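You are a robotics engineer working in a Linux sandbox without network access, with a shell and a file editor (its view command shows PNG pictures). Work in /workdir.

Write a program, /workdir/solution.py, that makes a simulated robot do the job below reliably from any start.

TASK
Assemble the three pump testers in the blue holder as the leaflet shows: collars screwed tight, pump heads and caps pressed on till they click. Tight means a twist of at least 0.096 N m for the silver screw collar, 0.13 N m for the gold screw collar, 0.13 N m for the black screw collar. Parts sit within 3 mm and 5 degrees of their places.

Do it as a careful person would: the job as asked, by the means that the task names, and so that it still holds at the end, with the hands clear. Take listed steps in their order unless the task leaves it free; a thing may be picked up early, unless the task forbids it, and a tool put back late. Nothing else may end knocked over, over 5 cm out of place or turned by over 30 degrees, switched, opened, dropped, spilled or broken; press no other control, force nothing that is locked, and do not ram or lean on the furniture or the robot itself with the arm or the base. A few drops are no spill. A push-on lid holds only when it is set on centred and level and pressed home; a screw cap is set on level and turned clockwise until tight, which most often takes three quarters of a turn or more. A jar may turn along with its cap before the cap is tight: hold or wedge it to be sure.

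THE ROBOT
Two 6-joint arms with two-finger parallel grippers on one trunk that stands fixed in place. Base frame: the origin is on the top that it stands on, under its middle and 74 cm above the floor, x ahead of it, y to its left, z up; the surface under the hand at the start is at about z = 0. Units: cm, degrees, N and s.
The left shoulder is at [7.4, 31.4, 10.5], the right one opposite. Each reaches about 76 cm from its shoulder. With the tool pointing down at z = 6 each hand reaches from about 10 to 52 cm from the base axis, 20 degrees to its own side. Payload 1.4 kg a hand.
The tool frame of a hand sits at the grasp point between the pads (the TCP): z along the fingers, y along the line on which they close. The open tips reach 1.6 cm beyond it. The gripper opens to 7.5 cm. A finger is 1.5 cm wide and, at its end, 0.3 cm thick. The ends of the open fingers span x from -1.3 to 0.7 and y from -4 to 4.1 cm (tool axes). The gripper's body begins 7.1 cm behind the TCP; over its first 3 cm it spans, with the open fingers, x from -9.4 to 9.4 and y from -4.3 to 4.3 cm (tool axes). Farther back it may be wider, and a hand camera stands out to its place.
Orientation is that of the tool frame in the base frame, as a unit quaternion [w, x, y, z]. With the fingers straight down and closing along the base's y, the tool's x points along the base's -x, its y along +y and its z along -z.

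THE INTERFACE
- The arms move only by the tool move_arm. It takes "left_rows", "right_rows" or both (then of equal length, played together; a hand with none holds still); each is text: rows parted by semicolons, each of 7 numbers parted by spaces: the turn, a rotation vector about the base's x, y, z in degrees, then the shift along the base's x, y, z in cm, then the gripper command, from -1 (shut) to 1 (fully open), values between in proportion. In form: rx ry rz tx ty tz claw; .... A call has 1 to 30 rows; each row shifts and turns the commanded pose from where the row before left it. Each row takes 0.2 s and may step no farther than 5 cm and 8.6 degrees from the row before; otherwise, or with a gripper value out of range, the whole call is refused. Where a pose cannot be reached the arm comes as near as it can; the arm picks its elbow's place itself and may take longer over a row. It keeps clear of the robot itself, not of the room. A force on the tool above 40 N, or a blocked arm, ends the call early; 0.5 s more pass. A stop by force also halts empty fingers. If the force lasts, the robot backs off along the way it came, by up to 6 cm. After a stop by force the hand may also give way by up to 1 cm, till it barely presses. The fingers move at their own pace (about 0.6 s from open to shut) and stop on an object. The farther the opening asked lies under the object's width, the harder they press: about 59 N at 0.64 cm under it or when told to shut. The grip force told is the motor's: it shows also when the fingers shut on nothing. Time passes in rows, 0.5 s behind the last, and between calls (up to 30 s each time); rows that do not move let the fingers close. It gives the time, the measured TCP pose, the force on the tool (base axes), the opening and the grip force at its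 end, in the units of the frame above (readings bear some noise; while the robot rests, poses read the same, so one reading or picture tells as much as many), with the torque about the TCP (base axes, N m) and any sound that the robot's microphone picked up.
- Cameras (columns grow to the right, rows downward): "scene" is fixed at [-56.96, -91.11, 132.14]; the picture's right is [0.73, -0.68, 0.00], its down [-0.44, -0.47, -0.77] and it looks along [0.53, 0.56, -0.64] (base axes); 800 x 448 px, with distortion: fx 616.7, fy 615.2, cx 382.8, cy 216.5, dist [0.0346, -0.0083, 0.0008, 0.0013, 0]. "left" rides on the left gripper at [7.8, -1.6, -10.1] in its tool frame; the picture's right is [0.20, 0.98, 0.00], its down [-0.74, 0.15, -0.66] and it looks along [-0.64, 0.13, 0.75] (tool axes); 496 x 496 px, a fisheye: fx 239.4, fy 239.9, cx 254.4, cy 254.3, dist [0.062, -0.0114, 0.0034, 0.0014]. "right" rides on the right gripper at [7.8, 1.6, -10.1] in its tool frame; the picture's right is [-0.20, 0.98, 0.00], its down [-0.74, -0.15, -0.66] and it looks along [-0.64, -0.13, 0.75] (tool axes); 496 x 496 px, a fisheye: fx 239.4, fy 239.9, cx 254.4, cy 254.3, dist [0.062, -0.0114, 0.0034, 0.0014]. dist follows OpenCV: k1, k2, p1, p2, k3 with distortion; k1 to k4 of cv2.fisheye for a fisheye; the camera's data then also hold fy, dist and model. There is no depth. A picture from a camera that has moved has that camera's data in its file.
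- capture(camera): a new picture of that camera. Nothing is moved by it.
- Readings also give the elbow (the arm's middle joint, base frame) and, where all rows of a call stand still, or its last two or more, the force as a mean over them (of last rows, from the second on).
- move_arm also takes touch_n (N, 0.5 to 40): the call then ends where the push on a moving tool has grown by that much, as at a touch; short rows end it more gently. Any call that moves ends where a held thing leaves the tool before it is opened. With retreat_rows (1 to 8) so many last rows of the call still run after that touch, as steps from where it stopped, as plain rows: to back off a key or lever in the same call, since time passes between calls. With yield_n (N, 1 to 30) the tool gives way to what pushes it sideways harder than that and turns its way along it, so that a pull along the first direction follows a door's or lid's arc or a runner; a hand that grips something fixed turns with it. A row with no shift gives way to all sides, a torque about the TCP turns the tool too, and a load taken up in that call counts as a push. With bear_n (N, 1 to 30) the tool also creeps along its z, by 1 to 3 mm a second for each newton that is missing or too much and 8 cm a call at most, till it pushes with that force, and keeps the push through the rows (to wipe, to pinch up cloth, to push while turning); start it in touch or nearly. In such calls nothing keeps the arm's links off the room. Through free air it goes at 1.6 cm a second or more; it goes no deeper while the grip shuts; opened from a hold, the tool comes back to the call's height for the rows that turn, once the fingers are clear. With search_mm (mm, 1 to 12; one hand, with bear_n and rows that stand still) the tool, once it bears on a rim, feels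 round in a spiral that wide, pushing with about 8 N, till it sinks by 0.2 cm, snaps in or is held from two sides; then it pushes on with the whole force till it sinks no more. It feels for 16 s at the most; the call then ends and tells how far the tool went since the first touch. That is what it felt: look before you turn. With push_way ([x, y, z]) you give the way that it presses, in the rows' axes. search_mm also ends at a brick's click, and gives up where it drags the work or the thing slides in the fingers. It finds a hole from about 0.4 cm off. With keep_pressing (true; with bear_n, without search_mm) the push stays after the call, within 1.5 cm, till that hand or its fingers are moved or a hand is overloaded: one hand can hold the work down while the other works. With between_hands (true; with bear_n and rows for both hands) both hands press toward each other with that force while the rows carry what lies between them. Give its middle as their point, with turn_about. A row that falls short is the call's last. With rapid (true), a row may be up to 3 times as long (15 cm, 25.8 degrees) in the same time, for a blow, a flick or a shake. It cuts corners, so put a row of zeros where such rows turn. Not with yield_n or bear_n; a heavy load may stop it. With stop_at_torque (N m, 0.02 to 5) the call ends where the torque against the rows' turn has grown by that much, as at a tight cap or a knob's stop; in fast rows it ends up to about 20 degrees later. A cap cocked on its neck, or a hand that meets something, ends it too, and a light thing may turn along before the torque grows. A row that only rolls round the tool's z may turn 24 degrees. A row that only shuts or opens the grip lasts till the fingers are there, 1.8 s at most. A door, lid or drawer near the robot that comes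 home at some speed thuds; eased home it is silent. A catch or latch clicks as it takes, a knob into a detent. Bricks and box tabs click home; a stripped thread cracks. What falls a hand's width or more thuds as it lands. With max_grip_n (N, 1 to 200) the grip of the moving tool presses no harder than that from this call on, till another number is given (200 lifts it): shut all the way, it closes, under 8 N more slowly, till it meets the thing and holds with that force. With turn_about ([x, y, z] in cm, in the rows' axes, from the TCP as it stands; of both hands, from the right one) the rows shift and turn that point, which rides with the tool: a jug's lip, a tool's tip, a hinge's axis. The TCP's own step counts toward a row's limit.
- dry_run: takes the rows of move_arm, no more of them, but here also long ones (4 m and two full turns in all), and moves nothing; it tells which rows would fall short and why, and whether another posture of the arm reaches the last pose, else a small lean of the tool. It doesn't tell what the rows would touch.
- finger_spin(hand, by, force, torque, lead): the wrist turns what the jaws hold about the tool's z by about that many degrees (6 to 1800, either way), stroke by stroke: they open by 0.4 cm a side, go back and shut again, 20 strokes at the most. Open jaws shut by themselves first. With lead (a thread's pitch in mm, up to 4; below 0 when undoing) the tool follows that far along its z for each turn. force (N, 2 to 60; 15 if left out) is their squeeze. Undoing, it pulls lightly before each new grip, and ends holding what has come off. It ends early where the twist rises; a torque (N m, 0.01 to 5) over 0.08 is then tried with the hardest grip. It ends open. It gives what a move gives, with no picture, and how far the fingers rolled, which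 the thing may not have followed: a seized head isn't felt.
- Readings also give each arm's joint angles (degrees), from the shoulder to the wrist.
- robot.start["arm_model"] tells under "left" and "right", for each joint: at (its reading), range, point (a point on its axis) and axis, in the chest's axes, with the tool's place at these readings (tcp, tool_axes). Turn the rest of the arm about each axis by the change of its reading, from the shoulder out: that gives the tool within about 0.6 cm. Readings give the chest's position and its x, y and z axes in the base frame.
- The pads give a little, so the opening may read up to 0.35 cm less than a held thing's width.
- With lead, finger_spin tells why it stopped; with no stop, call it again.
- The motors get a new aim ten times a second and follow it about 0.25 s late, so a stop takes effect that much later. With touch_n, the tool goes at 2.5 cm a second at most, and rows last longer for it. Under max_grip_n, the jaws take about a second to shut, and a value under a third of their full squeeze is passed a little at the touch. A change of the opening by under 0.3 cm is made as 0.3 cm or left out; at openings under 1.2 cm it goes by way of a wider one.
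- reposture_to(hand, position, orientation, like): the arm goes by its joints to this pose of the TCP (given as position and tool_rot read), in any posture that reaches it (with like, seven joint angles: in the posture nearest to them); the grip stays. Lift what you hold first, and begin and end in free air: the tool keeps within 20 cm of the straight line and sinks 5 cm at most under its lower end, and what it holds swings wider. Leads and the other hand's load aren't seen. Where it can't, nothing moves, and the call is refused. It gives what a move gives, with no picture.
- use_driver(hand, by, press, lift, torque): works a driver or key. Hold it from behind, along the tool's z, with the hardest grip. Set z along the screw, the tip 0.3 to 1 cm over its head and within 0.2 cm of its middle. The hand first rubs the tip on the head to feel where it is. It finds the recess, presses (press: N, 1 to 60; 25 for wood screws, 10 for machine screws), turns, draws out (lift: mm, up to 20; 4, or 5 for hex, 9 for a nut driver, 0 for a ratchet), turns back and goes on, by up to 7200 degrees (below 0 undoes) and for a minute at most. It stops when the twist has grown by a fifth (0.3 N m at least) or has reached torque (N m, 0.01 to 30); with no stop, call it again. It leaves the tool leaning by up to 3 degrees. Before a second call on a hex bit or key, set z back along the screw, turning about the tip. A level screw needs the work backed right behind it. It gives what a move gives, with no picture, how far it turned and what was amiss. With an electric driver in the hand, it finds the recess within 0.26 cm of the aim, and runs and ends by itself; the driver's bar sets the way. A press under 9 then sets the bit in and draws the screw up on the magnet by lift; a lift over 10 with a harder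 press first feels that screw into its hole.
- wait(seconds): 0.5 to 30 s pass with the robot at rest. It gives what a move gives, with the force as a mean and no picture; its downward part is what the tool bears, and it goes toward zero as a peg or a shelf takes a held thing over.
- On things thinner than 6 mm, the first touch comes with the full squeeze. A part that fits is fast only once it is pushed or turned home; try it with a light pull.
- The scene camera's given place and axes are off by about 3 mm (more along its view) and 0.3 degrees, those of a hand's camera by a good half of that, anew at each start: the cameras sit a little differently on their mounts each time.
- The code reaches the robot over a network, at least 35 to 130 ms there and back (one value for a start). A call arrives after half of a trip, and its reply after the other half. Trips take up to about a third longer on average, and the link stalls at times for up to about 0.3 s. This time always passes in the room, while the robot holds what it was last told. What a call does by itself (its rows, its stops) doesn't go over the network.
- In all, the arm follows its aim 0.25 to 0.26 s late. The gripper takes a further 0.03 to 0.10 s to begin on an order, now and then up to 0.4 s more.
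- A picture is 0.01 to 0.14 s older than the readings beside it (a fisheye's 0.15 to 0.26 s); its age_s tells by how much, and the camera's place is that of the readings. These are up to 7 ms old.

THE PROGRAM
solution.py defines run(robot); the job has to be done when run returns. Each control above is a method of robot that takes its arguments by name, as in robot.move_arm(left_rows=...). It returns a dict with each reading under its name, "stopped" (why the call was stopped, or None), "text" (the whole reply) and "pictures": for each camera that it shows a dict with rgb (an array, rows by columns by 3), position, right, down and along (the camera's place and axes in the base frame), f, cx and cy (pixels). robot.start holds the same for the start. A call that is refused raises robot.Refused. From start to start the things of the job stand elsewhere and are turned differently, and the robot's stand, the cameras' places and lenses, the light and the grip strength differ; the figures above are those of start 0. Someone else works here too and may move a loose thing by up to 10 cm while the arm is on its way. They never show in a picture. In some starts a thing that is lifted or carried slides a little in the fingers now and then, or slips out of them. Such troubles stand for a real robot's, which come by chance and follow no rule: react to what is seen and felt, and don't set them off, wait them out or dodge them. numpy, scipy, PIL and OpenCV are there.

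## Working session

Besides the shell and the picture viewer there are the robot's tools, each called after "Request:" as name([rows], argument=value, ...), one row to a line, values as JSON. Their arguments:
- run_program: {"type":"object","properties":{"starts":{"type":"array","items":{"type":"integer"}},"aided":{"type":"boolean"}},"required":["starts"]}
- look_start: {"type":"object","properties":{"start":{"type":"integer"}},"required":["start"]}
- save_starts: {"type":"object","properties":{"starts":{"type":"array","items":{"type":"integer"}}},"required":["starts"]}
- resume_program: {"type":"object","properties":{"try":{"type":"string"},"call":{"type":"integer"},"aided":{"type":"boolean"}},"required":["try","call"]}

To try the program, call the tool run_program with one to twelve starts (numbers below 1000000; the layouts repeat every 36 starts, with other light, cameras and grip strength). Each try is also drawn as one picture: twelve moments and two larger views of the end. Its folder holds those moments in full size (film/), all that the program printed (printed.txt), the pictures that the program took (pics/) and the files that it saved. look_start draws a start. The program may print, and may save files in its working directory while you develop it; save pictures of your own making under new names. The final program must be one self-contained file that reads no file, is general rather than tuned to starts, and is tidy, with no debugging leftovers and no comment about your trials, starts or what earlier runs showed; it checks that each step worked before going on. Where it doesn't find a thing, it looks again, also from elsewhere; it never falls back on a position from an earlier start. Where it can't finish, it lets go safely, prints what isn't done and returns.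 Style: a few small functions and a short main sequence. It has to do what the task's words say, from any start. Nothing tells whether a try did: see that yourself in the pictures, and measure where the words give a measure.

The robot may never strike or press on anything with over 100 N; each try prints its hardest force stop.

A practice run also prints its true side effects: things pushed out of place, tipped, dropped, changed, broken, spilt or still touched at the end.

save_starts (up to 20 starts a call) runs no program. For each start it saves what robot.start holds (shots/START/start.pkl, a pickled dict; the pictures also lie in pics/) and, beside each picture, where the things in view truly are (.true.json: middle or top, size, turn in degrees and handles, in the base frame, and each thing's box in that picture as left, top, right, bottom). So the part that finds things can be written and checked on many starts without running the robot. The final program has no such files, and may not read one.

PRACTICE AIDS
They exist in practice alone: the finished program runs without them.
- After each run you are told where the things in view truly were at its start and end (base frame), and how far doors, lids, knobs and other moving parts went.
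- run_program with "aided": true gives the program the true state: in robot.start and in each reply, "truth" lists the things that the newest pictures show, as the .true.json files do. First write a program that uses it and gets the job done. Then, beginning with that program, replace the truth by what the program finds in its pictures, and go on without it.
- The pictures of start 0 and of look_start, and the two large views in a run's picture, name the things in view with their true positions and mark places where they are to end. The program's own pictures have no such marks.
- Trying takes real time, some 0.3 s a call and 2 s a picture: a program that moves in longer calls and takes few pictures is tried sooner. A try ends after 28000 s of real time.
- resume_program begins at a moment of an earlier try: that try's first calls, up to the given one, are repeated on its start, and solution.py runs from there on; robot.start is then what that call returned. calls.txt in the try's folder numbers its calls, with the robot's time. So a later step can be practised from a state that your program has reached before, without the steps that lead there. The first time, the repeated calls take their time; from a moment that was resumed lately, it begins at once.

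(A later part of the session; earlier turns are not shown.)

```bash
cd /workdir && grep -v "settle\|line \|look \|grip\|   lower\|travel" runs/033_start79/trace.txt | sed -n '/PICK serum cap/,$p' | cut -c1-190 | awk '{ if ($0 ~ /fit has_slid/ && m++>5) next; print }' | head -90
```

```text
[1158 2032] PICK serum cap left at [17.75  6.46  1.44] grasp 0 pitch 70 spin 7 score 0.63  T-B [-0.01  0.3  -0.04] tilt 90/90
[1163 2047]   fit locate serum cap score 0.59 paint 0.66 moved [-0.11  0.36  0.  ] rot [-0.   -0.   -1.87] T-B [ 0.1  -0.06 -0.04] (along 0.10 across 0.04) tilt 90/90
[1163 2047]   orient serum cap 1.5
[1169 2059]   fit measure_hold serum cap score 0.53 paint 0.64 moved [ 0.03 -0.11  0.01] rot [0. 0. 0.] T-B [ 0.06 -0.21  0.05] (along 0.09 across 0.20) tilt 90/90
[1169 2059]   HOLD serum cap held [3.36 0.1  2.24] T-B [ 0.08 -0.21  0.05] (along 0.11 across 0.20) tilt 90/90
[1173 2068]   fit has_slid serum cap score 0.47 paint 0.55 moved [0.   0.01 0.  ] rot [0. 0. 0.] T-B [-0.68 -0.28  0.06] (along 0.58 across -0.45) tilt 2/1
[1173 2068]   fit has_slid serum cap score 0.46 paint 0.55 moved [0. 0. 0.] rot [0. 0. 0.] T-B [-0.67 -0.27  0.06] (along 0.58 across -0.44) tilt 2/1
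[1177 2073]   as_seen gauge shift [-0.  0. -0.] edges 0 
[1177 2073]   lean [-0.74  3.04]
[1185 2088]   GAUGE serum cap e 0.00 TRUE [-0.23  0.36  5.  ] tilt 3
[1190 2099]   PECK serum cap gate 4.30 -> -0.97 True at [0.06 0.15] TRUE [0.19 0.36 3.3 ] tilt 2
[1192 2101]   fit has_slid serum cap score 0.57 paint 0.53 moved [ 0.   -0.02 -0.02] rot [-0.13 -0.5   0.  ] T-B [-0.51 -0.31 -0.02] (along 0.41 across -0.43) tilt 2/0
[1192 2101]   fit has_slid serum cap score 0.57 paint 0.53 moved [ 0.01 -0.   -0.02] rot [-0.13 -0.48  0.  ] T-B [-0.51 -0.33 -0.01] (along 0.41 across -0.45) tilt 2/0
[1194 2105]   PECK serum cap gate 1.40 -> 0.37 False at [-0.16  0.02] TRUE [-0.09  0.11  1.8 ] tilt 2
[1198 2114]   PECK serum cap gate 1.40 -> 0.33 False at [-0.18 -0.03] TRUE [-0.25  0.26  1.7 ] tilt 2
[1200 2115]   fit has_slid serum cap score 0.51 paint 0.52 moved [ 0.02  0.05 -0.  ] rot [-0.09 -0.34  0.  ] T-B [-0.3  -0.25 -0.04] (along 0.22 across -0.32) tilt 2/1
[1200 2115]   fit has_slid serum cap score 0.42 paint 0.52 moved [-0.01  0.   -0.01] rot [ 0.12  0.45 -0.  ] T-B [-0.27 -0.21 -0.02] (along 0.21 across -0.27) tilt 2/0
[1207 2128]   PECK serum cap gate 1.40 -> -0.44 False at [ 0.06 -0.13] TRUE [ 0.18 -0.06  1.  ] tilt 3
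[1212 2139]   PECK serum cap gate 1.40 -> 0.27 False at [-0.17  0.1 ] TRUE [-0.13  0.34  1.7 ] tilt 2
[1218 2150]   PECK serum cap gate 1.40 -> 0.08 False at [-0.21 -0.5 ] TRUE [-0.28 -0.25  1.5 ] tilt 3
[1221 2156]   PECK serum cap gate 1.40 -> 0.27 False at [0.11 0.11] TRUE [0.18 0.34 1.7 ] tilt 3
[1227 2165]   PECK serum cap gate 1.40 -> 0.53 False at [ 0.06 -0.25] TRUE [ 0.08 -0.03  1.9 ] tilt 3
[1232 2175]   PECK serum cap gate 1.40 -> 0.07 False at [-0.44  0.14] TRUE [-0.35  0.28  1.5 ] tilt 3
[1237 2185]   PECK serum cap gate 1.40 -> 0.05 False at [-0.49 -0.39] TRUE [-0.48 -0.21  1.5 ] tilt 3
[1241 2193]   PECK serum cap gate 1.40 -> -0.01 False at [ 0.32 -0.05] TRUE [0.35 0.19 1.4 ] tilt 3
[1249 2206]   PECK serum cap gate 1.40 -> -0.00 False at [ 0.23 -0.39] TRUE [ 0.25 -0.19  1.4 ] tilt 3
[1252 2212]   PECK serum cap gate 1.40 -> 0.37 False at [-0.56 -0.2 ] TRUE [-0.43 -0.02  1.8 ] tilt 2
[1256 2220]   PECK serum cap gate 1.40 -> 0.39 False at [0.54 0.02] TRUE [0.57 0.26 1.8 ] tilt 2
[1261 2230]   PECK serum cap gate 1.40 -> 0.09 False at [-0.02  0.38] TRUE [0.04 0.6  1.5 ] tilt 2
[1268 2241]   PECK serum cap gate 1.40 -> 0.25 False at [-0.23 -0.58] TRUE [-0.12 -0.4   1.5 ] tilt 3
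[1273 2252]   PECK serum cap gate 1.40 -> 0.25 False at [-0.38  0.37] TRUE [-0.27  0.57  1.5 ] tilt 3
[1277 2259]   PECK serum cap gate 1.40 -> 0.27 False at [-0.51 -0.6 ] TRUE [-0.43 -0.41  1.5 ] tilt 3
[1282 2269]   PECK serum cap gate 1.40 -> 0.19 False at [0.09 0.15] TRUE [0.09 0.37 1.5 ] tilt 2
[1289 2281]   PECK serum cap gate 1.40 -> 0.18 False at [ 0.3  -0.59] TRUE [ 0.32 -0.31  1.4 ] tilt 2
[1294 2291]   PECK serum cap gate 1.40 -> 0.22 False at [-0.88 -0.05] TRUE [-0.81  0.1   1.5 ] tilt 2
[1298 2299]   PECK serum cap gate 1.40 -> 0.26 False at [-0.76 -0.39] TRUE [-0.77 -0.12  1.5 ] tilt 2
[1303 2308]   PECK serum cap gate 1.40 -> 0.15 False at [0.54 0.01] TRUE [0.57 0.25 1.4 ] tilt 3
[1310 2320]   PECK serum cap gate 1.40 -> 0.21 False at [ 0.53 -0.48] TRUE [ 0.54 -0.27  1.4 ] tilt 2
[1311 2321]   INSERTED serum cap False left e 0.00 at [0.3  0.28 1.99] hops 23 TRUE [ 0.59 -0.05  1.7 ] tilt 2
[1319 2333]   as_seen gauge shift [-0.  0. -0.] edges 0 
[1319 2333]   lean [0.28 0.22]
[1325 2344]   GAUGE serum cap e 0.17 TRUE [-0.09 -0.6   5.5 ] tilt 2
[1330 2355]   PECK serum cap gate 4.30 -> -0.19 False at [-0.07  0.14] TRUE [0.   0.05 4.1 ] tilt 2
[1337 2368]   PECK serum cap gate 4.30 -> -0.85 True at [-0.49 -0.3 ] TRUE [-0.45 -0.33  3.5 ] tilt 1
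[1344 2380]   PECK serum cap gate 1.40 -> -0.30 False at [-0.23 -0.21] TRUE [-0.11 -0.07  1.1 ] tilt 2
[1349 2390]   PECK serum cap gate 1.40 -> 0.13 False at [-0.34  0.21] TRUE [-0.28  0.17  1.5 ] tilt 2
[1356 2402]   PECK serum cap gate 1.40 -> 0.05 False at [0.11 0.28] TRUE [0.13 0.22 1.5 ] tilt 2
[1360 2409]   PECK serum cap gate 1.40 -> 0.06 False at [-0.31  0.3 ] TRUE [-0.26  0.36  1.5 ] tilt 2
[1365 2419]   PECK serum cap gate 1.40 -> -0.29 False at [-0.23 -0.12] TRUE [-0.21 -0.05  1.1 ] tilt 2
[1370 2430]   PECK serum cap gate 1.40 -> 0.05 False at [-0.05  0.27] TRUE [0.04 0.32 1.5 ] tilt 2
[1377 2441]   PECK serum cap gate 1.40 -> -0.09 False at [ 0.09 -0.13] TRUE [ 0.09 -0.08  1.3 ] tilt 2
[1381 2449]   PECK serum cap gate 1.40 -> 0.28 False at [-0.5  0.3] TRUE [-0.47  0.28  1.7 ] tilt 2
[1386 2459]   PECK serum cap gate 1.40 -> 0.30 False at [-0.46 -0.26] TRUE [-0.43 -0.22  1.7 ] tilt 2
[1391 2469]   PECK serum cap gate 1.40 -> 0.06 False at [0.17 0.12] TRUE [0.33 0.19 1.5 ] tilt 2
[1397 2478]   PECK serum cap gate 1.40 -> 0.05 False at [ 0.3  -0.14] TRUE [ 0.29 -0.12  1.4 ] tilt 2
[1402 2488]   PECK serum cap gate 1.40 -> 0.10 False at [-0.76  0.08] TRUE [-0.68  0.22  1.5 ] tilt 2
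[1405 2494]   PECK serum cap gate 1.40 -> 0.49 False at [0.48 0.22] TRUE [0.54 0.26 1.9 ] tilt 2
[1410 2504]   PECK serum cap gate 1.40 -> 0.07 False at [-0.25  0.53] TRUE [-0.13  0.55  1.5 ] tilt 2
[1417 2516]   PECK serum cap gate 1.40 -> -0.16 False at [-0.08 -0.23] TRUE [-0.02 -0.17  1.2 ] tilt 2
[1422 2526]   PECK serum cap gate 1.40 -> 0.06 False at [-0.35  0.52] TRUE [-0.33  0.58  1.5 ] tilt 2
[1426 2534]   PECK serum cap gate 1.40 -> 0.07 False at [-0.42 -0.2 ] TRUE [-0.43 -0.22  1.5 ] tilt 2
[1432 2546]   PECK serum cap gate 1.40 -> 0.07 False at [0.07 0.42] TRUE [0.17 0.51 1.5 ] tilt 2
[1439 2558]   PECK serum cap gate 1.40 -> 0.01 False at [ 0.02 -0.29] TRUE [ 0.06 -0.28  1.4 ] tilt 2
[1444 2567]   PECK serum cap gate 1.40 -> 0.08 False at [-0.84  0.26] TRUE [-0.76  0.34  1.5 ] tilt 2
[1450 2579]   PECK serum cap gate 1.40 -> 0.07 False at [-0.68 -0.12] TRUE [-0.73 -0.18  1.5 ] tilt 2
[1454 2587]   PECK serum cap gate 1.40 -> 0.07 False at [0.47 0.31] TRUE [0.55 0.35 1.5 ] tilt 2
[1459 2594]   PECK serum cap gate 1.40 -> 0.46 False at [ 0.59 -0.06] TRUE [ 0.6  -0.04  1.9 ] tilt 2
[1460 2595]   INSERTED serum cap False left e 0.17 at [ 0.37 -0.17  2.17] hops 47 TRUE [ 0.58 -0.18  2.  ] tilt 1
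[1468 2605]   as_seen gauge shift [ 0.23  0.02 -0.05] edges 28 
[1468 2605]   lean [-1.74  1.01]
[1475 2619]   GAUGE serum cap e 0.22 TRUE [0.25 0.18 4.8 ] tilt 2
[1479 2627]   PECK serum cap gate 4.30 -> -0.86 True at [-0.03 -0.05] TRUE [ 0.13 -0.02  3.4 ] tilt 2
[1484 2636]   PECK serum cap gate 1.40 -> 0.22 False at [-0.06 -0.03] TRUE [ 0.04 -0.07  1.6 ] tilt 2
[1488 2644]   PECK serum cap gate 1.40 -> 0.53 False at [-0.32  0.  ] TRUE [-0.18 -0.09  2.  ] tilt 2
[1496 2657]   PECK serum cap gate 1.40 -> -0.03 False at [ 0.19 -0.01] TRUE [ 0.27 -0.06  1.4 ] tilt 2
[1502 2668]   PECK serum cap gate 1.40 -> -0.01 False at [-0.22  0.16] TRUE [-0.14  0.05  1.5 ] tilt 2
[1507 2679]   PECK serum cap gate 1.40 -> 0.16 False at [-0.18 -0.21] TRUE [-0.13 -0.17  1.6 ] tilt 2
[1511 2686]   PECK serum cap gate 1.40 -> 0.05 False at [-0.09  0.31] TRUE [0.06 0.29 1.5 ] tilt 2
[1519 2700]   PECK serum cap gate 1.40 -> -0.08 False at [-0.03 -0.12] TRUE [ 0.14 -0.24  1.4 ] tilt 2
[1523 2708]   PECK serum cap gate 1.40 -> 0.58 False at [-0.63  0.11] TRUE [-0.55  0.16  2.  ] tilt 2
[1527 2715]   PECK serum cap gate 1.40 -> 0.08 False at [-0.64 -0.21] TRUE [-0.61 -0.34  1.5 ] tilt 2
[1531 2723]   PECK serum cap gate 1.40 -> 0.07 False at [0.21 0.27] TRUE [0.29 0.3  1.5 ] tilt 2
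[1538 2734]   PECK serum cap gate 1.40 -> -0.01 False at [ 0.15 -0.26] TRUE [ 0.23 -0.2   1.4 ] tilt 2
[1543 2745]   PECK serum cap gate 1.40 -> 0.14 False at [-0.76 -0.05] TRUE [-0.68 -0.03  1.5 ] tilt 2
[1548 2755]   PECK serum cap gate 1.40 -> 0.04 False at [ 0.42 -0.12] TRUE [ 0.49 -0.05  1.4 ] tilt 2
[1552 2763]   PECK serum cap gate 1.40 -> 0.34 False at [-0.03  0.49] TRUE [0.1  0.42 1.7 ] tilt 2
[1560 2776]   PECK serum cap gate 1.40 -> 0.03 False at [-0.24 -0.54] TRUE [-0.07 -0.48  1.5 ] tilt 3
[1563 2782]   PECK serum cap gate 1.40 -> 0.24 False at [-0.35  0.39] TRUE [-0.29  0.31  1.7 ] tilt 2
[1568 2792]   PECK serum cap gate 1.40 -> 0.07 False at [-0.48 -0.38] TRUE [-0.34 -0.41  1.5 ] tilt 2
[1573 2802]   PECK serum cap gate 1.40 -> 0.07 False at [0.08 0.57] TRUE [0.19 0.48 1.5 ] tilt 2
```

```bash
cd /workdir; ls; wc src/*.py; cat build.sh; cat ed.py; ls runs | tail -30
```

```text
__pycache__
a.txt
aid.py
b.txt
build.sh
cal1.py
cell0.pkl
cell19.pkl
cell33.pkl
cell6.pkl
cell8.pkl
cell8r.pkl
cells
core.py
crop.py
db.py
dev.py
dev_solution.py
dv.py
ed.py
edges.pkl
fake.py
geo.py
hold.py
j1.py
j2.py
j3.py
j4.py
j5.py
k1.py
k2.py
k3.py
k4.py
k5.py
k6.py
k7.py
k8.py
k9.py
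kin.py
m1.py
m2.py
m3.py
m4.py
mem.txt
mkviews.py
mont.py
n1.py
n2.py
n3.py
n4.py
n5.py
n6.py
o1.txt
o2.txt
ov.py
p1.py
p1_030_start62.pkl
p1_031_start52.pkl
p2.py
p3.py
p3_030_start62.pkl
p3_031_start52.pkl
p4.py
p5.py
p6.py
pa1.py
pa2.py
pa3.py
pics
plotl.py
poses.pkl
poses2.pkl
q1.py
q2.py
q3.py
q4.py
q5.py
r1.py
r1a.pkl
r1b.pkl
r2.py
r3.py
runs
shots
shotsdb.py
solution.py
src
src_old1
src_old2
src_old3
src_old4
src_old5
src_old6
src_old7
src_old8
start0
t1.py
t2.py
t3.py
t4.py
t5.py
t6.py
t7.py
t8.py
t9.py
tr.py
truth.py
u1.py
u10.py
u11.py
u12.py
u13.py
u2.py
u3.py
u4.py
u5.py
u6.py
u7.py
u8.py
u9.py
v
views.pkl
w1.py
w10.pkl
w10.py
w11.py
w12.py
w13.py
w14.py
w15.py
w2.py
w3.py
w4.py
w5.py
w6.py
w7.py
w8.py
w9.py
xp.py
z1.py
z10.py
z2.py
z3.py
z4.py
z5.pkl
z5.py
z6.py
z7.py
z8.py
z9.py
  323  1985 13379 src/a_base.py
  314  1970 15872 src/b_arm.py
  333  2136 15946 src/c_cell.py
  186  1298  9475 src/d_parts.py
  224  1609 12226 src/e_sight.py
  165  1204  8432 src/f_plan.py
  342  2134 15333 src/g_skills.py
  126   536  4741 src/h_main.py
 2013 12872 95404 total
cd /workdir; cat src/[a-z]_*.py > core.py
def sub(path,old,new,count=1):
    s=open(path).read()
    assert s.count(old)>=1,(path,old)
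    assert count!=1 or s.count(old)==1,(path,old,s.count(old))
    open(path,'w').write(s.replace(old,new))
A,B,C,D,E,F,G,H=[f'src/{n}.py' for n in 'a_base b_arm c_cell d_parts e_sight f_plan g_skills h_main'.split()]
029_start67
030_start37
030_start62
031_start42
031_start46
031_start52
031_start62
031_start67
031_start72
032_start41
032_start42
032_start44
032_start46
032_start47
032_start49
032_start55
032_start62
032_start67
033_start41
033_start44
033_start62
033_start67
033_start72
033_start73
033_start74
033_start75
033_start76
033_start79
033_start81
033_start84
```

```bash
cd /workdir; cat src/a_base.py src/b_arm.py
```

```text
"""Assemble the three pump testers in the blue holder, step by step as the leaflet shows.

Both arms first calibrate themselves by looking at the holder. The loose parts are found with
the hand cameras, looked at again just before each grasp, and checked after each step.
Units: cm, radians, N. Joint angles follow the right arm's sign convention for both arms.
"""
import re
from dataclasses import dataclass, field
from itertools import combinations, islice, product

import cv2
import numpy as np
from scipy.ndimage import maximum_filter
from scipy.optimize import linear_sum_assignment
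from scipy.sparse.csgraph import dijkstra
from scipy.spatial.transform import Rotation

DEG = np.pi / 180
UP = np.array([0.0, 0.0, 1.0])
RANDOM = np.random.default_rng(0)


class Trouble(Exception):
    """A step did not work out."""


class Hopeless(Exception):
    """There is no use in trying again."""


# ---------------------------------------------------------------- geometry

def turn(axis, angle):
    """Rotation matrices about the coordinate axis 0, 1 or 2."""
    angle = np.asarray(angle, float)
    i, j = (axis + 1) % 3, (axis + 2) % 3
    R = np.zeros(angle.shape + (3, 3))
    R[..., axis, axis] = 1
    R[..., i, i] = R[..., j, j] = np.cos(angle)
    R[..., j, i], R[..., i, j] = np.sin(angle), -np.sin(angle)
    return R


def exp(vector):
    return Rotation.from_rotvec(vector).as_matrix()


def log(R):
    return Rotation.from_matrix(R).as_rotvec()


def norm(v):
    return np.linalg.norm(v, axis=-1)


def unit(v):
    return v / np.maximum(norm(v), 1e-12)[..., None]


def vec(*values):
    return np.array(values, float)


def sideways(shift):
    """A shift as a motion (shift, turn)."""
    return np.r_[shift, 0, 0, 0]


def grid(*axes):
    return np.array(list(product(*axes)), float)


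def solve(residual, x, sigma, centre=None, robust=None, rounds=4):
    """Gauss-Newton with a Gaussian prior and Cauchy weights; gives x and its information."""
    centre = x if centre is None else centre
    for _ in range(rounds):
        r = residual(x)
        J = np.array([(residual(x + step) - r) * 1e3 for step in np.diag(sigma) * 1e-3]).T
        weight = 1 / (1 + (r / robust) ** 2) if robust else np.ones(len(r))
        H = (J.T * weight) @ J + np.eye(len(x))
        x = x - sigma * np.linalg.solve(H, J.T @ (weight * r) + (x - centre) / sigma)
    return x, H / np.outer(sigma, sigma)


# ---------------------------------------------------------------- kinematics

SIDE = {"left": 1, "right": -1}
DOWN = np.diag([-1.0, 1.0, -1.0])
LOWEST = vec(-140, -80, 12, -85, 22, -118) * DEG
HIGHEST = vec(140, 110, 168, 88, 158, 118) * DEG
UPPER_ARM, FOREARM, WRIST, TOOL = 26.4, vec(24.5, 0, 6), 7.4, vec(4.4, 0, 16.626)


def links(shoulder, q):
    """Origins and axes of the six links; the last are those of the tool."""
    q1, q2, q3, q4, q5, q6 = np.moveaxis(q, -1, 0)
    R1 = turn(2, q1)
    R2, R3, R4 = (R1 @ turn(1, a) for a in (q2, q2 + q3 - np.pi / 2, q2 + q3 + q4 - np.pi))
    R5 = R4 @ turn(0, np.pi / 2 - q5)
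    R6 = R5 @ DOWN @ turn(2, q6)
    steps = [np.broadcast_to(shoulder, R1.shape[:-1]), R1 @ vec(2, 0, 0),
             R2 @ UP * UPPER_ARM, R3 @ FOREARM, -R4 @ UP * WRIST, R6 @ TOOL]
    return np.cumsum(steps, axis=0), [R1, R2, R3, R4, R5, R6]


def forward(shoulder, q):
    P, R = links(shoulder, q)
    return P[5], R[5]


def inverse(shoulder, p, R):
    """Joint angles for tool poses; NaN where the arm is too short."""
    w = p - R @ TOOL - shoulder
    q1 = np.arctan2(w[..., 1], w[..., 0])
    local = turn(2, -q1) @ R
    pitch = np.arctan2(-local[..., 0, 2], -local[..., 2, 2])
    q5 = np.arccos(np.clip(local[..., 1, 2], -1, 1))
    rest = DOWN @ turn(0, q5 - np.pi / 2) @ turn(1, -pitch) @ local
    out = np.hypot(w[..., 0], w[..., 1]) - 2 + WRIST * np.sin(pitch)
    up = w[..., 2] + WRIST * np.cos(pitch)
    a, b = UPPER_ARM, norm(FOREARM)
    with np.errstate(invalid="ignore"):
        bend = np.arccos((out ** 2 + up ** 2 - a * a - b * b) / (2 * a * b))
    q2 = np.arctan2(out, up) - np.arctan2(b * np.sin(bend), a + b * np.cos(bend))
    q3 = bend + np.arctan2(FOREARM[2], FOREARM[0])
    q6 = np.arctan2(rest[..., 1, 0], rest[..., 0, 0])
    return np.stack([q1, q2, q3, pitch + np.pi - q2 - q3, q5, q6], -1)


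def jacobian(q, point=np.zeros(3)):
    """How a point of the tool shifts, and how the tool turns, with each joint."""
    P, R = links(np.zeros(3), q)
    axes = np.array([R[0][..., 2], *[R[1][..., 1]] * 3, -R[3][..., 0], R[5][..., 2]])
    shifts = np.cross(axes, P[5] + R[5] @ point - P[[0, 1, 2, 3, 4, 4]])
    return np.moveaxis(np.concatenate([shifts, axes], -1), 0, -1)


def gravity(q):
    """Rough torques of the arm's weight on its four middle joints (N m)."""
    P, R = links(np.zeros(3), q)
    masses = [(1.5, (P[1] + P[2]) / 2), (1.0, (P[2] + P[3]) / 2), (0.8, P[4] + R[3] @ vec(3, 0, 1)),
              (0.55, P[4] + R[5] @ vec(0.5, 0, 7))]
    axes = [R[0][..., 1]] * 3 + [-R[3][..., 0]]
    moments = [sum(0.098 * m * (at - P[j + 1]) for m, at in masses[j:]) for j in range(4)]
    return np.stack([(np.cross(UP, moment) * axis).sum(-1) for moment, axis in zip(moments, axes)], -1)


def attitude(yaw, tilt, roll=0.0):
    """Tool axes tilted from straight down toward `yaw`; the fingers close level but for the roll."""
    return turn(2, yaw) @ turn(0, roll) @ turn(1, -np.asarray(tilt)) @ DOWN


# ---------------------------------------------------------------- collision model

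FINGER = np.array([(x, y, z, r) for z, y, r, xs in (
    (1.35, 0.15, 0.27, (-0.35, 0.4)), (0.5, 0.25, 0.45, (-0.9, 0.3)), (-0.6, 0.3, 0.5, (-1.7, -0.7, 0.3)),
    (-2, 0.6, 0.8, (-2.5, -1.3, 0)), (-3.7, 0.9, 1.15, (-3.6, -1.9, -0.2)),
    (-5.7, 1.2, 1.6, (-5.4, -3, -0.5)), (-6.9, 1.2, 1.4, (-8,))) for x in xs])
PALM = np.array([(x, y, -8.4, 2.2) for x in (-7.4, -4.4, -1.2) for y in (-2.6, 0, 2.6)]
                + [(-4.4, 0, z, 3.2) for z in (-12, -15.5)])
BOOM = np.array([(1.5, -0.7, -12.6, 1.2), (5, -1.2, -12.5, 1.2), (8.4, -1.6, -10.8, 1.7), (10.3, -1.6, -12.3, 2.1)])
COLUMN = 4.4  # radius of an arm's foot
LIMBS = {1: [(0, 0, z, 4.6) for z in (9, 15, 21, 26.4)], 2: [(x, 0, 6, 4.2) for x in (4, 10, 16, 21)],
         3: [(0, 0, 0, 4.5), (3.5, 0, -2.5, 3.5), (4.5, 0, -7.4, 3.5), (7.3, 0, -7.4, 3.6)]}


def hand_balls(side, opening):
    finger = FINGER + vec(0, opening / 2, 0, 0)
    return np.vstack([BOOM * vec(1, side, 1, 1), finger, finger * vec(1, -1, 1, 1), PALM])


def arm_balls(shoulder, q, hand):
    """Centres (n, balls, 3) and radii of the balls that cover the limbs and then the hand."""
    P, R = links(shoulder, q)
    sets = [(k, np.array(balls)) for k, balls in LIMBS.items()] + [(5, hand)]
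    centres = [P[k][:, None] + balls[:, :3] @ R[k].transpose(0, 2, 1) for k, balls in sets]
    return np.concatenate(centres, 1), np.concatenate([balls[:, 3] for _, balls in sets])


@dataclass
class Solid:
    """A box whose upright edges are rounded by `radius`; with no width it is a cylinder."""
    centre: np.ndarray
    half: np.ndarray
    radius: float = 0.0
    R: np.ndarray = field(default_factory=lambda: np.eye(3))

    def distance(self, points):
        d = np.abs((points - self.centre) @ self.R) - self.half
        flat = np.hypot(np.maximum(d[..., 0], 0), np.maximum(d[..., 1], 0)) - self.radius
        return np.hypot(np.maximum(flat, 0), np.maximum(d[..., 2], 0))

    def moved(self, p, R):
        return Solid(p + R @ self.centre, self.half, self.radius, R @ self.R)


def box(low, high):
    return Solid(np.add(low, high) / 2, np.subtract(high, low) / 2)


def post(x, y, radius, top, foot=0.0):
    return Solid(vec(x, y, (foot + top) / 2), vec(0, 0, (top - foot) / 2), radius)


def clearance(shoulder, q, hand, solids):
    """How far the arm stays from the solids, the table and itself, at each posture."""
    centres, radii = arm_balls(shoulder, q, hand)
    limbs = sum(map(len, LIMBS.values()))
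    free = ((centres[..., 2] - radii) * np.where(radii < 0.5, 5, 1.4)).min(1)
    column = post(*shoulder[:2], COLUMN, 14)
    free = np.minimum(free, (column.distance(centres[:, limbs:]) - radii[limbs:]).min(1))
    between = norm(centres[:, limbs + 2:, None][:, ::2] - centres[:, None, :8])
    free = np.minimum(free, 1 + 2 * (between - radii[limbs + 2::2, None] - radii[:8]).min((1, 2)))
    low, high = centres.min((0, 1)) - 8, centres.max((0, 1)) + 8
    for solid in solids:
        if norm(solid.centre - np.clip(solid.centre, low, high)) < norm(solid.half) + solid.radius:
            free = np.minimum(free, (solid.distance(centres) - radii).min(1))
    return free


# What the controller keeps a hand out of: an arm's foot, its shoulder and its upper arm, each in its own frame.
KEEP_OUT = (Solid(vec(-0.3, 0, -10.5), vec(0.7, 8.4, 5.4), 3.1), Solid(vec(1, 0, -0.3), vec(1.8, 0.6, 3), 3.6),
            Solid(vec(-2.3, 0, 11.6), vec(0, 2.7, 17), 4.3))
PARKED = vec(55, -42, 120, 55, 90, 0) * DEG


def parked(side):
    return PARKED * vec(side, 1, 1, 1, 1, 1)


def allowed_room(side, motors, hand):
    """How far a hand stays from where the controller stops it, at its own arm or at the other, parked one."""
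    p, R = forward(np.zeros(3), motors)
    centres, room = p[:, None] + hand[:, :3] @ R.transpose(0, 2, 1), []
    for points, posture in (centres, motors), (centres + vec(0, 60 * side, 0), parked(-side)[None]):
        P, R = links(np.zeros(3), posture)
        local = points, points @ R[0], (points - P[1][:, None]) @ R[1]
        room += [(solid.distance(x) - hand[:, 3]).min(1) for solid, x in zip(KEEP_OUT, local)]
    return np.min(room, 0)


ROBOT_SOLIDS = [post(0, 0, 5.3, 11), Solid(vec(-7.5, 0, 33), vec(0, 0, 25), 4, turn(1, -0.32)),
                box((2.4, 20, 0), (9.6, 40, 0.5)), box((2.4, -40, 0), (9.6, -20, 0.5))]


# ---------------------------------------------------------------- cameras

class View:
    """A hand camera's picture with its fisheye lens and the pose (R, t) from which it was taken."""

    def __init__(self, picture):
        self.rgb = np.asarray(picture["rgb"], np.float32)
        self.R = np.array([picture[key] for key in ("right", "down", "along")]).T
        self.t = np.array(picture["position"], float)
        self.focal, self.middle = vec(picture["f"], picture["fy"]), vec(picture["cx"], picture["cy"])
        self.bend, self.field, self.wood = [*picture["dist"][3::-1], 1], None, None

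    def lens(self, X):
        """Pixels of points in the camera's own frame."""
        r = np.hypot(X[..., 0], X[..., 1]) + 1e-9
        angle = np.arctan2(r, X[..., 2])
        return X[..., :2] * (angle * np.polyval(self.bend, angle * angle) / r)[..., None] * self.focal + self.middle

    def project(self, points):
        return self.lens((points - self.t) @ self.R)

    def rays(self, pixels):
        """Directions of pixels in the camera's own frame."""
        flat = (pixels - self.middle) / self.focal
        angle = bent = norm(flat)
        for _ in range(10):
            angle = bent / np.polyval(self.bend, angle * angle)
        return np.concatenate([unit(flat) * np.sin(angle)[..., None], np.cos(angle)[..., None]], -1)


def sample(image, pixels):
    """Values of an image at pixels of any shape; zero outside."""
    flat = pixels.reshape(-1, 2).astype(np.float32)
    padded = np.resize(flat, (len(flat) // 1024 + 1, 1024, 2))
    values = cv2.remap(image, padded, None, cv2.INTER_LINEAR)
    return values.reshape(-1, *image.shape[2:])[:len(flat)].reshape(*pixels.shape[:-1], *image.shape[2:])


def blueness(rgb):
    return (rgb[..., 2] - rgb[..., 0]) / (rgb[..., 2] + rgb[..., 0] + 12)


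def outline(corners, counts, inward=1):
    """Edge marks round a flat polygon: rows of (point, direction along, direction to the inside)."""
    corners = np.array(corners, float)
    normal = unit(np.cross(corners[1] - corners[0], corners[2] - corners[1]))
    marks = []
    for a, b, n in zip(corners, np.roll(corners, -1, 0), counts):
        along = unit(b - a)
        marks += [(a + (b - a) * (i + 1) / (n + 1), along, inward * np.cross(normal, along)) for i in range(n)]
    return np.array(marks)


def rectangle(x0, x1, y0, y1, z):
    return [(x0, y0, z), (x1, y0, z), (x1, y1, z), (x0, y1, z)]


def edge_normals(view, marks):
    """Pixels of edge marks (in the camera's frame) and the image normals that point inside."""
    at = view.lens(marks[:, 0])
    along, inside = (view.lens(marks[:, 0] + 0.01 * marks[:, i]) - at for i in (1, 2))
    normal = unit(along[:, ::-1] * vec(-1, 1))
    return at, normal * np.where((normal * inside).sum(1) < 0, -1, 1)[:, None]


def profiles(image, at, normal, reach):
    """Image values along the normals, in quarter pixels from -reach - 2 to reach + 2."""
    steps = np.arange(-reach - 2, reach + 2.01, 0.25)
    line = at[:, None] + steps[:, None] * normal[:, None]
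    return np.mean([sample(image, line + k * (normal[:, ::-1] * vec(-1, 1))[:, None]) for k in (-0.8, 0, 0.8)], 0)


def steepest(strength, reach):
    """Place (pixels along the normal) and height of the peak of each row of edge strengths."""
    k = np.clip(strength.argmax(1), 1, strength.shape[1] - 2)
    a, b, c = (strength[np.arange(len(k)), k + i] for i in (-1, 0, 1))
    offset = (k + np.clip(0.5 * (a - c) / (a - 2 * b + c - 1e-6), -1, 1)) / 4 - reach
    return offset, np.where(np.abs(offset) < reach - 0.3, b, 0)


# ---------------------------------------------------------------- one arm

# A calibration holds the joints' zero and scale errors, their sag per N m, the turn and the
# shift of the camera on its mount, and the shift of the shoulder.
CALIBRATION_MEAN = np.r_[np.zeros(12), vec(0.05, 0.2, 0.2, 0.6) * DEG, np.zeros(9)]
CALIBRATION_SIGMA = np.r_[[2.5 * DEG] * 6, 0.002, 0.008, [0.004] * 3, 0.002, vec(0.05, 0.15, 0.3, 0.4) * DEG,
                          [0.2 * DEG] * 3, [0.16] * 3, 0.8, 0.4, 0.5]
FULL_OPENING = 7.5
GRIP = vec(0, 0, 0.9)  # the point between the fingertips that holds a part
STIFFNESS = vec(80, 80, 80, 10, 10, 10)  # N m per radian
LEVERS = vec(36, 34, 30, 20, 20, 13)  # about how many cm the hand moves per radian
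SIGNS = grid([1], *[(1, -1)] * 5)
PRESSES = range(6, 43, 3)
FADE = (2.4, 2.05, 1.7, 1.4, 1.15, 0.9, 0.7, 0)  # how a tremor dies away, in units of the friction


def friction(q):
    """How far friction can keep each joint from its aim."""
    return (vec(0.28, 0.3, 0.3, 0.65, 0.54, 0.43) + 0.065 * np.r_[0, np.abs(gravity(q)[:2]), 0, 0, 0]) * DEG


class Arm:
    """Moves one arm through true tool poses, which its calibration links to the motors' angles."""

    def __init__(self, robot, name):
        self.robot, self.name, self.side = robot, name, SIDE[name]
        self.nominal, self.calibration = vec(6, 30 * self.side, 10.5), CALIBRATION_MEAN.copy()
        self.opening, self.part, self.held, self.held_width = FULL_OPENING, None, None, 0.0
        self.bias, self.doubt, self.clicked, self.adrift = np.zeros(6), 1.0, False, False
        self.read(robot.start)
        self.aim = self.motors.copy()
        p, R = forward(self.nominal, self.motors)
        lens = View(robot.start["pictures"][name])
        self.mount = R.T @ (lens.t - p), R.T @ lens.R

    def read(self, reply):
        """Takes a reply's readings; the tool's pose refines the coarsely rounded joint angles."""
        self.reply, self.width = reply, reply[self.name + "_width"]
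        self.clicked |= bool(re.search("snap|click", str(reply.get("heard"))))
        self.force = np.array(reply[self.name + "_contact_force"])
        self.moment = np.array(reply[self.name + "_moment"])
        q = np.delete(reply[self.name + "_joint angles"], 2) * DEG
        if self.side > 0:
            q = q * vec(-1, 1, 1, 1, -1, -1) + vec(0, 0, 0, 0, np.pi, 0)
        J = jacobian(q)[:3]
        miss = reply[self.name + "_position"] - forward(self.nominal, q)[0]
        self.motors = q + J.T @ np.linalg.solve(J @ J.T + 400 * np.eye(3), miss)

    @property
    def shoulder(self):
        return self.nominal + self.calibration[22:]

    @staticmethod
    def error(q, calibration):
        sag = gravity(q) * calibration[12:16]
        return calibration[:6] + (q - (LOWEST + HIGHEST) / 2) * calibration[6:12] + sag @ np.eye(6)[1:5]

    @property
    def is_parked(self):
        return np.abs(self.joints() - parked(self.side)).max() < 8 * DEG

    def joints(self):
        return self.motors + self.error(self.motors, self.calibration)

    def pose(self):
        return forward(self.shoulder, self.joints())

    def to_motors(self, q):
        return q - self.error(q - self.error(q, self.calibration), self.calibration)

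    def camera_mount(self, calibration=None):
        calibration = self.calibration if calibration is None else calibration
        return self.mount[0] + calibration[19:22], self.mount[1] @ exp(calibration[16:19])

    def camera(self, motors, calibration):
        p, R = forward(self.nominal + calibration[22:], motors + self.error(motors, calibration))
        t, M = self.camera_mount(calibration)
        return R @ M, p + R @ t

    def look(self):
        self.read(self.robot.wait(seconds=0.5))
        view = View(self.robot.capture(camera=self.name)["pictures"][self.name])
        view.arm, view.motors, view.width, view.edges = self, self.motors, self.width, []
        view.R, view.t = self.camera(self.motors, self.calibration)
        return view

    def hold(self, part):
        """Notes how a part sits in the fingers now; `held` is a copy of it in the tool's frame."""
        p, R = self.pose()
        self.part, self.held, self.held_width = part, part.placed(-p @ R, R.T), self.width

    def bringing(self, goal, height=0.0):
        """The tool's pose that brings the held part to a height above a goal."""
        R = goal.R @ self.held.R.T
        return goal.p - R @ self.held.p + height * UP, R

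    @property
    def tip(self):
        return self.held.p if self.part else GRIP

    def hand(self):
        return np.vstack([hand_balls(self.side, max(self.opening, self.width))] + ([self.held.balls()] if self.part else []))

    def clearance(self, q, hand, solids):
        return np.minimum(clearance(self.shoulder, q, hand, solids), 1.3 * allowed_room(self.side, self.to_motors(q), hand) - 0.1)

    def room(self, p, R, hand, solids):
        """Clearance at tool poses; negative where they are out of reach."""
        q = inverse(self.shoulder, p, R)
        slack = self.slack(q)
        free = np.full(len(q), -1.0)
        if (slack > 0).any():
            free[slack > 0] = self.clearance(q[slack > 0], hand, solids)
        return free

    def slack(self, q):
        """How far postures stay from the joints' ends and from the stretched elbow (radians)."""
        motors = self.to_motors(q)
        slack = np.minimum(motors - LOWEST, HIGHEST - motors).min(-1)
        return np.nan_to_num(np.minimum(slack, motors[..., 2] - 32 * DEG), nan=-1) - 1.5 * DEG

    def strength(self, q, hand):
        """How hard postures can press down before their aims lie where the controller does not follow them."""
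        motors, bearing, able, strength = self.to_motors(q), self.bearing(q, 1), True, np.zeros(len(q))
        for force in PRESSES:
            aims = motors + self.bias + force * bearing
            able &= norm(forward(self.nominal, aims)[0] - forward(self.nominal, motors)[0]) < 10.8
            able &= (np.minimum(aims - LOWEST, HIGHEST - aims).min(-1) > -2 * DEG) & (allowed_room(self.side, aims, hand) > -0.3)
            strength[able] = force
        return strength

    def send(self, aims, **options):
        """Plays motor aims as rows; tells whether the arm was stopped."""
        stopped = any(self.call(aims[i:i + 30], options) for i in range(0, len(aims), 30))
        if part := self.part:
            part.go(self.held.placed(*self.pose()))
            if self.width < self.held_width - 0.4:
                self.part = None
                raise part.lost("slipped out of the fingers", fell=True)
        return stopped

    def call(self, aims, options):
        """Makes one call of rows, and keeps track of where it leaves the motors' aim."""
        path = np.vstack([self.aim, aims])
        p, R = forward(self.nominal, path)
        steps = np.c_[log(R[1:] @ R[:-1].transpose(0, 2, 1)) / DEG, np.diff(p, axis=0)]
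        claw = np.clip(2 * self.opening / FULL_OPENING - 1, -1, 1)
        rows = ";".join(" ".join(f"{v:.4f}" for v in (*step, claw)) for step in steps)
        try:
            self.read(self.robot.move_arm(**{self.name + "_rows": rows}, **options))
        except self.robot.Refused as refusal:
            raise Trouble(f"a move was refused: {refusal}") from refusal
        self.aim = self.motors + self.bias if self.reply["stopped"] else path[-1]
        if short := re.search(r"out of reach.*row (\d+):.*by ([\d.]+) cm and ([\d.]+) deg", self.reply["text"]):
            k, shift, angle = int(short[1]), float(short[2]), float(short[3])
            lack = (shift + 0.2 * angle) / (norm(steps[k - 1, 3:]) + 0.2 * norm(steps[k - 1, :3]) + 1e-9)
            self.aim = path[k] + min(lack, 1) * (path[k - 1] - path[k])
        stopped = bool(short or self.reply["stopped"])
        self.adrift |= stopped or allowed_room(self.side, path, self.hand()).min() < 0.2
        return stopped

    def play(self, aims, pace=3.5, rest=1):
        """Runs through motor aims in rows no longer than `pace` cm, then rests."""
        path = np.vstack([self.aim, aims])
        p, R = forward(self.shoulder, path)
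        turns = norm(log(R[1:] @ R[:-1].transpose(0, 2, 1))) / DEG
        effort = np.maximum(norm(np.diff(p, axis=0)) / pace, turns / min(7.5, 3 * pace))
        along = np.r_[0, np.cumsum(effort + 1e-9)]
        marks = np.linspace(0, along[-1], int(np.ceil(along[-1])) + 1)[1:]
        rows = np.array([np.interp(marks, along, joint) for joint in path.T]).T
        return self.send(np.vstack([rows] + [path[-1]] * rest))

    def swing(self, q):
        """Goes to motor angles by a straight line in the joints."""
        return self.play(np.linspace(self.aim, q, 40)[1:])

    def bearing(self, q, force):
        """How far the aims have to lie off for the tip to press down."""
        return -force / 100 * jacobian(q, self.tip)[..., 2, :] / STIFFNESS

    def aims_to(self, p, R, pace, force):
        """Motor aims along a straight line to a true pose, where the tip presses down with a force."""
        q = self.to_motors(inverse(self.shoulder, p, R))
        if np.isfinite(q).all():
            (p0, p1), (R0, R1) = forward(self.nominal, np.array([self.aim, q + self.bias + self.bearing(q, force)]))
            rows = int(max(norm(p1 - p0) / pace, norm(log(R1 @ R0.T)) / (2 * DEG))) + 1
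            s = np.linspace(0, 1, rows + 1)[1:, None]
            q = inverse(self.nominal, p0 + s * (p1 - p0), exp(s * log(R1 @ R0.T)) @ R0)
        if np.isnan(q).any():
            raise Trouble("a straight move leaves the arm's reach")
        return np.clip(q, LOWEST, HIGHEST)

    def tremble(self, aims, fade):
        """Plays aims with a tremor on them, which frees the joints from their friction."""
        J, tremors = jacobian(aims[-1], self.tip), SIGNS * friction(aims[-1])
        tremor = tremors[np.argmin(norm(tremors @ J.T * vec(1, 1, 1, 6, 6, 6)))]
        tremor *= min(1, 1.3 * DEG / norm(J[3:] @ tremor))
        room = allowed_room(self.side, aims[-1] + FADE[0] * np.outer((0, 1, -1), tremor), self.hand())
        tremor *= np.clip(room[0] / max(room[0] - room.min(), 0.01), 0.25, 1)
        swing = np.r_[[2.0] * len(aims), fade]
        swing[1::2] *= -1
        aims = np.vstack([aims] + [aims[-1]] * len(fade))
        return self.send(np.clip(aims + swing[:, None] * tremor, LOWEST, HIGHEST))

    def line(self, p, R, pace=0.9, force=0.0, fade=FADE):
        return self.tremble(self.aims_to(p, R, pace, force), fade)

    def push(self, p, R, force):
        return self.send(self.aims_to(p, R, 0.9, force))

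    def orbit(self, axis, p, R, start, end, force=0.0):
        """Takes the tool, from a pose turned by `start`, round an upright axis through a point."""
        T = turn(2, np.linspace(start, end, int(abs(end - start) / (3 * DEG)) + 3))
        q = self.to_motors(inverse(self.shoulder, axis + T @ (p - axis), T @ R))
        lead = np.tanh(np.gradient(q, axis=0) / abs(end - start) * len(q) * 60) * friction(q[-1])
        aims = q + self.bias + lead + self.bearing(q, force)
        return self.play(np.clip(aims, LOWEST, HIGHEST), 2.5, 0)

    def regain(self):
        """Stops and the controller's limits leave the motors' aim unknown; at rest in free air, the joints show it."""
        if self.adrift:
            self.tremble(self.aim[None], FADE)
            self.aim, self.bias, self.doubt, self.adrift = self.motors, np.zeros(6), 1.0, False

    def lift(self, height):
        """Goes straight up, as far as the arm reaches."""
        p, R = self.pose()
        places = p + np.linspace(0, height, 9)[:, None] * UP
        places = places[self.slack(inverse(self.shoulder, places, R)) > -DEG]
        if len(places):
            self.line(places[-1], R, fade=[0])
        self.regain()

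    def miss(self, p, R):
        """The shift of the tip and the turn that are lacking to a pose of the tool."""
        p0, R0 = self.pose()
        return np.r_[p + R @ self.tip - p0 - R0 @ self.tip, log(R @ R0.T)]

    def settle(self, p, R, within=0.07, tries=4):
        """In free air, brings the tip onto its place, and learns by how much the joints rest off their aims."""
        for _ in range(tries):
            if self.line(p, R):
                break
            miss = self.miss(p, R)
            bias = self.bias + self.doubt * np.clip(np.linalg.solve(jacobian(self.joints(), self.tip), miss), -DEG, DEG)
            self.bias, self.doubt = np.clip(bias, -DEG, DEG), 0.5
            self.aim = self.aim + self.bias - bias  # more than that means that the aim is not where it was thought
            if norm(miss * vec(1, 1, 0.4, 4, 4, 4)) < within:
                break
        self.adrift |= norm(self.miss(p, R)[:3]) > 0.5

    def grip(self, opening, force=None):
        """Sets the opening; shutting is done with a limit on the force."""
        self.opening, self.part = opening, None if opening else self.part
        self.send([self.aim] * (4 if force else 2), **({"max_grip_n": force} if force else {}))

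    def waypoints(self, ends):
        """Postures above two postures and, at random, above the way between them."""
        share = np.r_[[0, 1] * 3, RANDOM.uniform(0, 1, 400)][:, None]
        p, R = forward(self.shoulder, ends[0] + share * (ends[1] - ends[0]))
        p[:6, 2] += (3, 3, 6, 6, 10, 10)
        p[6:] += np.c_[RANDOM.normal(0, 7, (400, 2)), RANDOM.uniform(0, 1, 400) * np.maximum(32 - p[6:, 2], 3)]
        R[6:] = turn(2, RANDOM.normal(0, 0.4, 400)) @ R[6:]
        q = inverse(self.shoulder, p, R)
        q = q[np.isfinite(q).all(1)]
        return np.clip(q, LOWEST + 8 * DEG, HIGHEST - 8 * DEG)

    def route(self, goal, solids, margin):
        """True postures along a free way to a posture, from a lazily checked road map; or None."""
        ends, hand = np.array([self.joints(), goal]), self.hand()
        at_ends = self.clearance(ends, hand, solids)

        def free(q):
            need = [np.maximum(room - 0.3 + 0.25 * norm((q - end) * LEVERS), min(room - 0.05, 0)) for end, room in zip(ends, at_ends)]
            return (upright(q) > lowest) & (self.clearance(q, hand, solids) >= np.minimum(np.minimum(*need), margin))

        def upright(q):
            full = self.part and self.part.kind == "bottle"
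            return forward(self.shoulder, q)[1][:, 2] @ self.held.R[:, 2] if full else np.ones(len(q))

        lowest = upright(ends).min() - 0.1
        nodes = self.waypoints(ends)
        nodes = np.vstack([ends, nodes[free(nodes)][:80]])
        length, legs = norm((nodes[:, None] - nodes) * LEVERS), {}
        for _ in range(300):
            before = dijkstra(length + 4 * (length > 0), indices=1, return_predecessors=True)[1]
            if before[0] < 0:
                return None
            way = [0]
            while way[-1] != 1:
                way.append(before[way[-1]])
            for i, j in zip(way, way[1:]):
                if (i, j) not in legs:
                    steps = np.linspace(nodes[i], nodes[j], int(length[i, j] / 1.2) + 3)[1:]
                    if not free(steps[:-1]).all():
                        length[i, j] = length[j, i] = 0
                        break
                    legs[i, j] = steps
            else:
                return np.vstack([legs[leg] for leg in zip(way, way[1:])])
        return None

    def travel(self, p, R, solids):
        self.regain()
        for margin in (2.2, 1.3, 0.7):
            path = self.route(inverse(self.shoulder, p, R), solids, margin)
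            if path is not None:
                self.doubt = 1.0
                if self.play(np.clip(self.to_motors(path) + self.bias, LOWEST, HIGHEST), 3.5 if margin > 2 else 2):
                    raise Trouble(f"the {self.name} arm was stopped on its way: {self.reply['stopped']}")
                return
        raise Trouble(f"no free way for the {self.name} arm")
```

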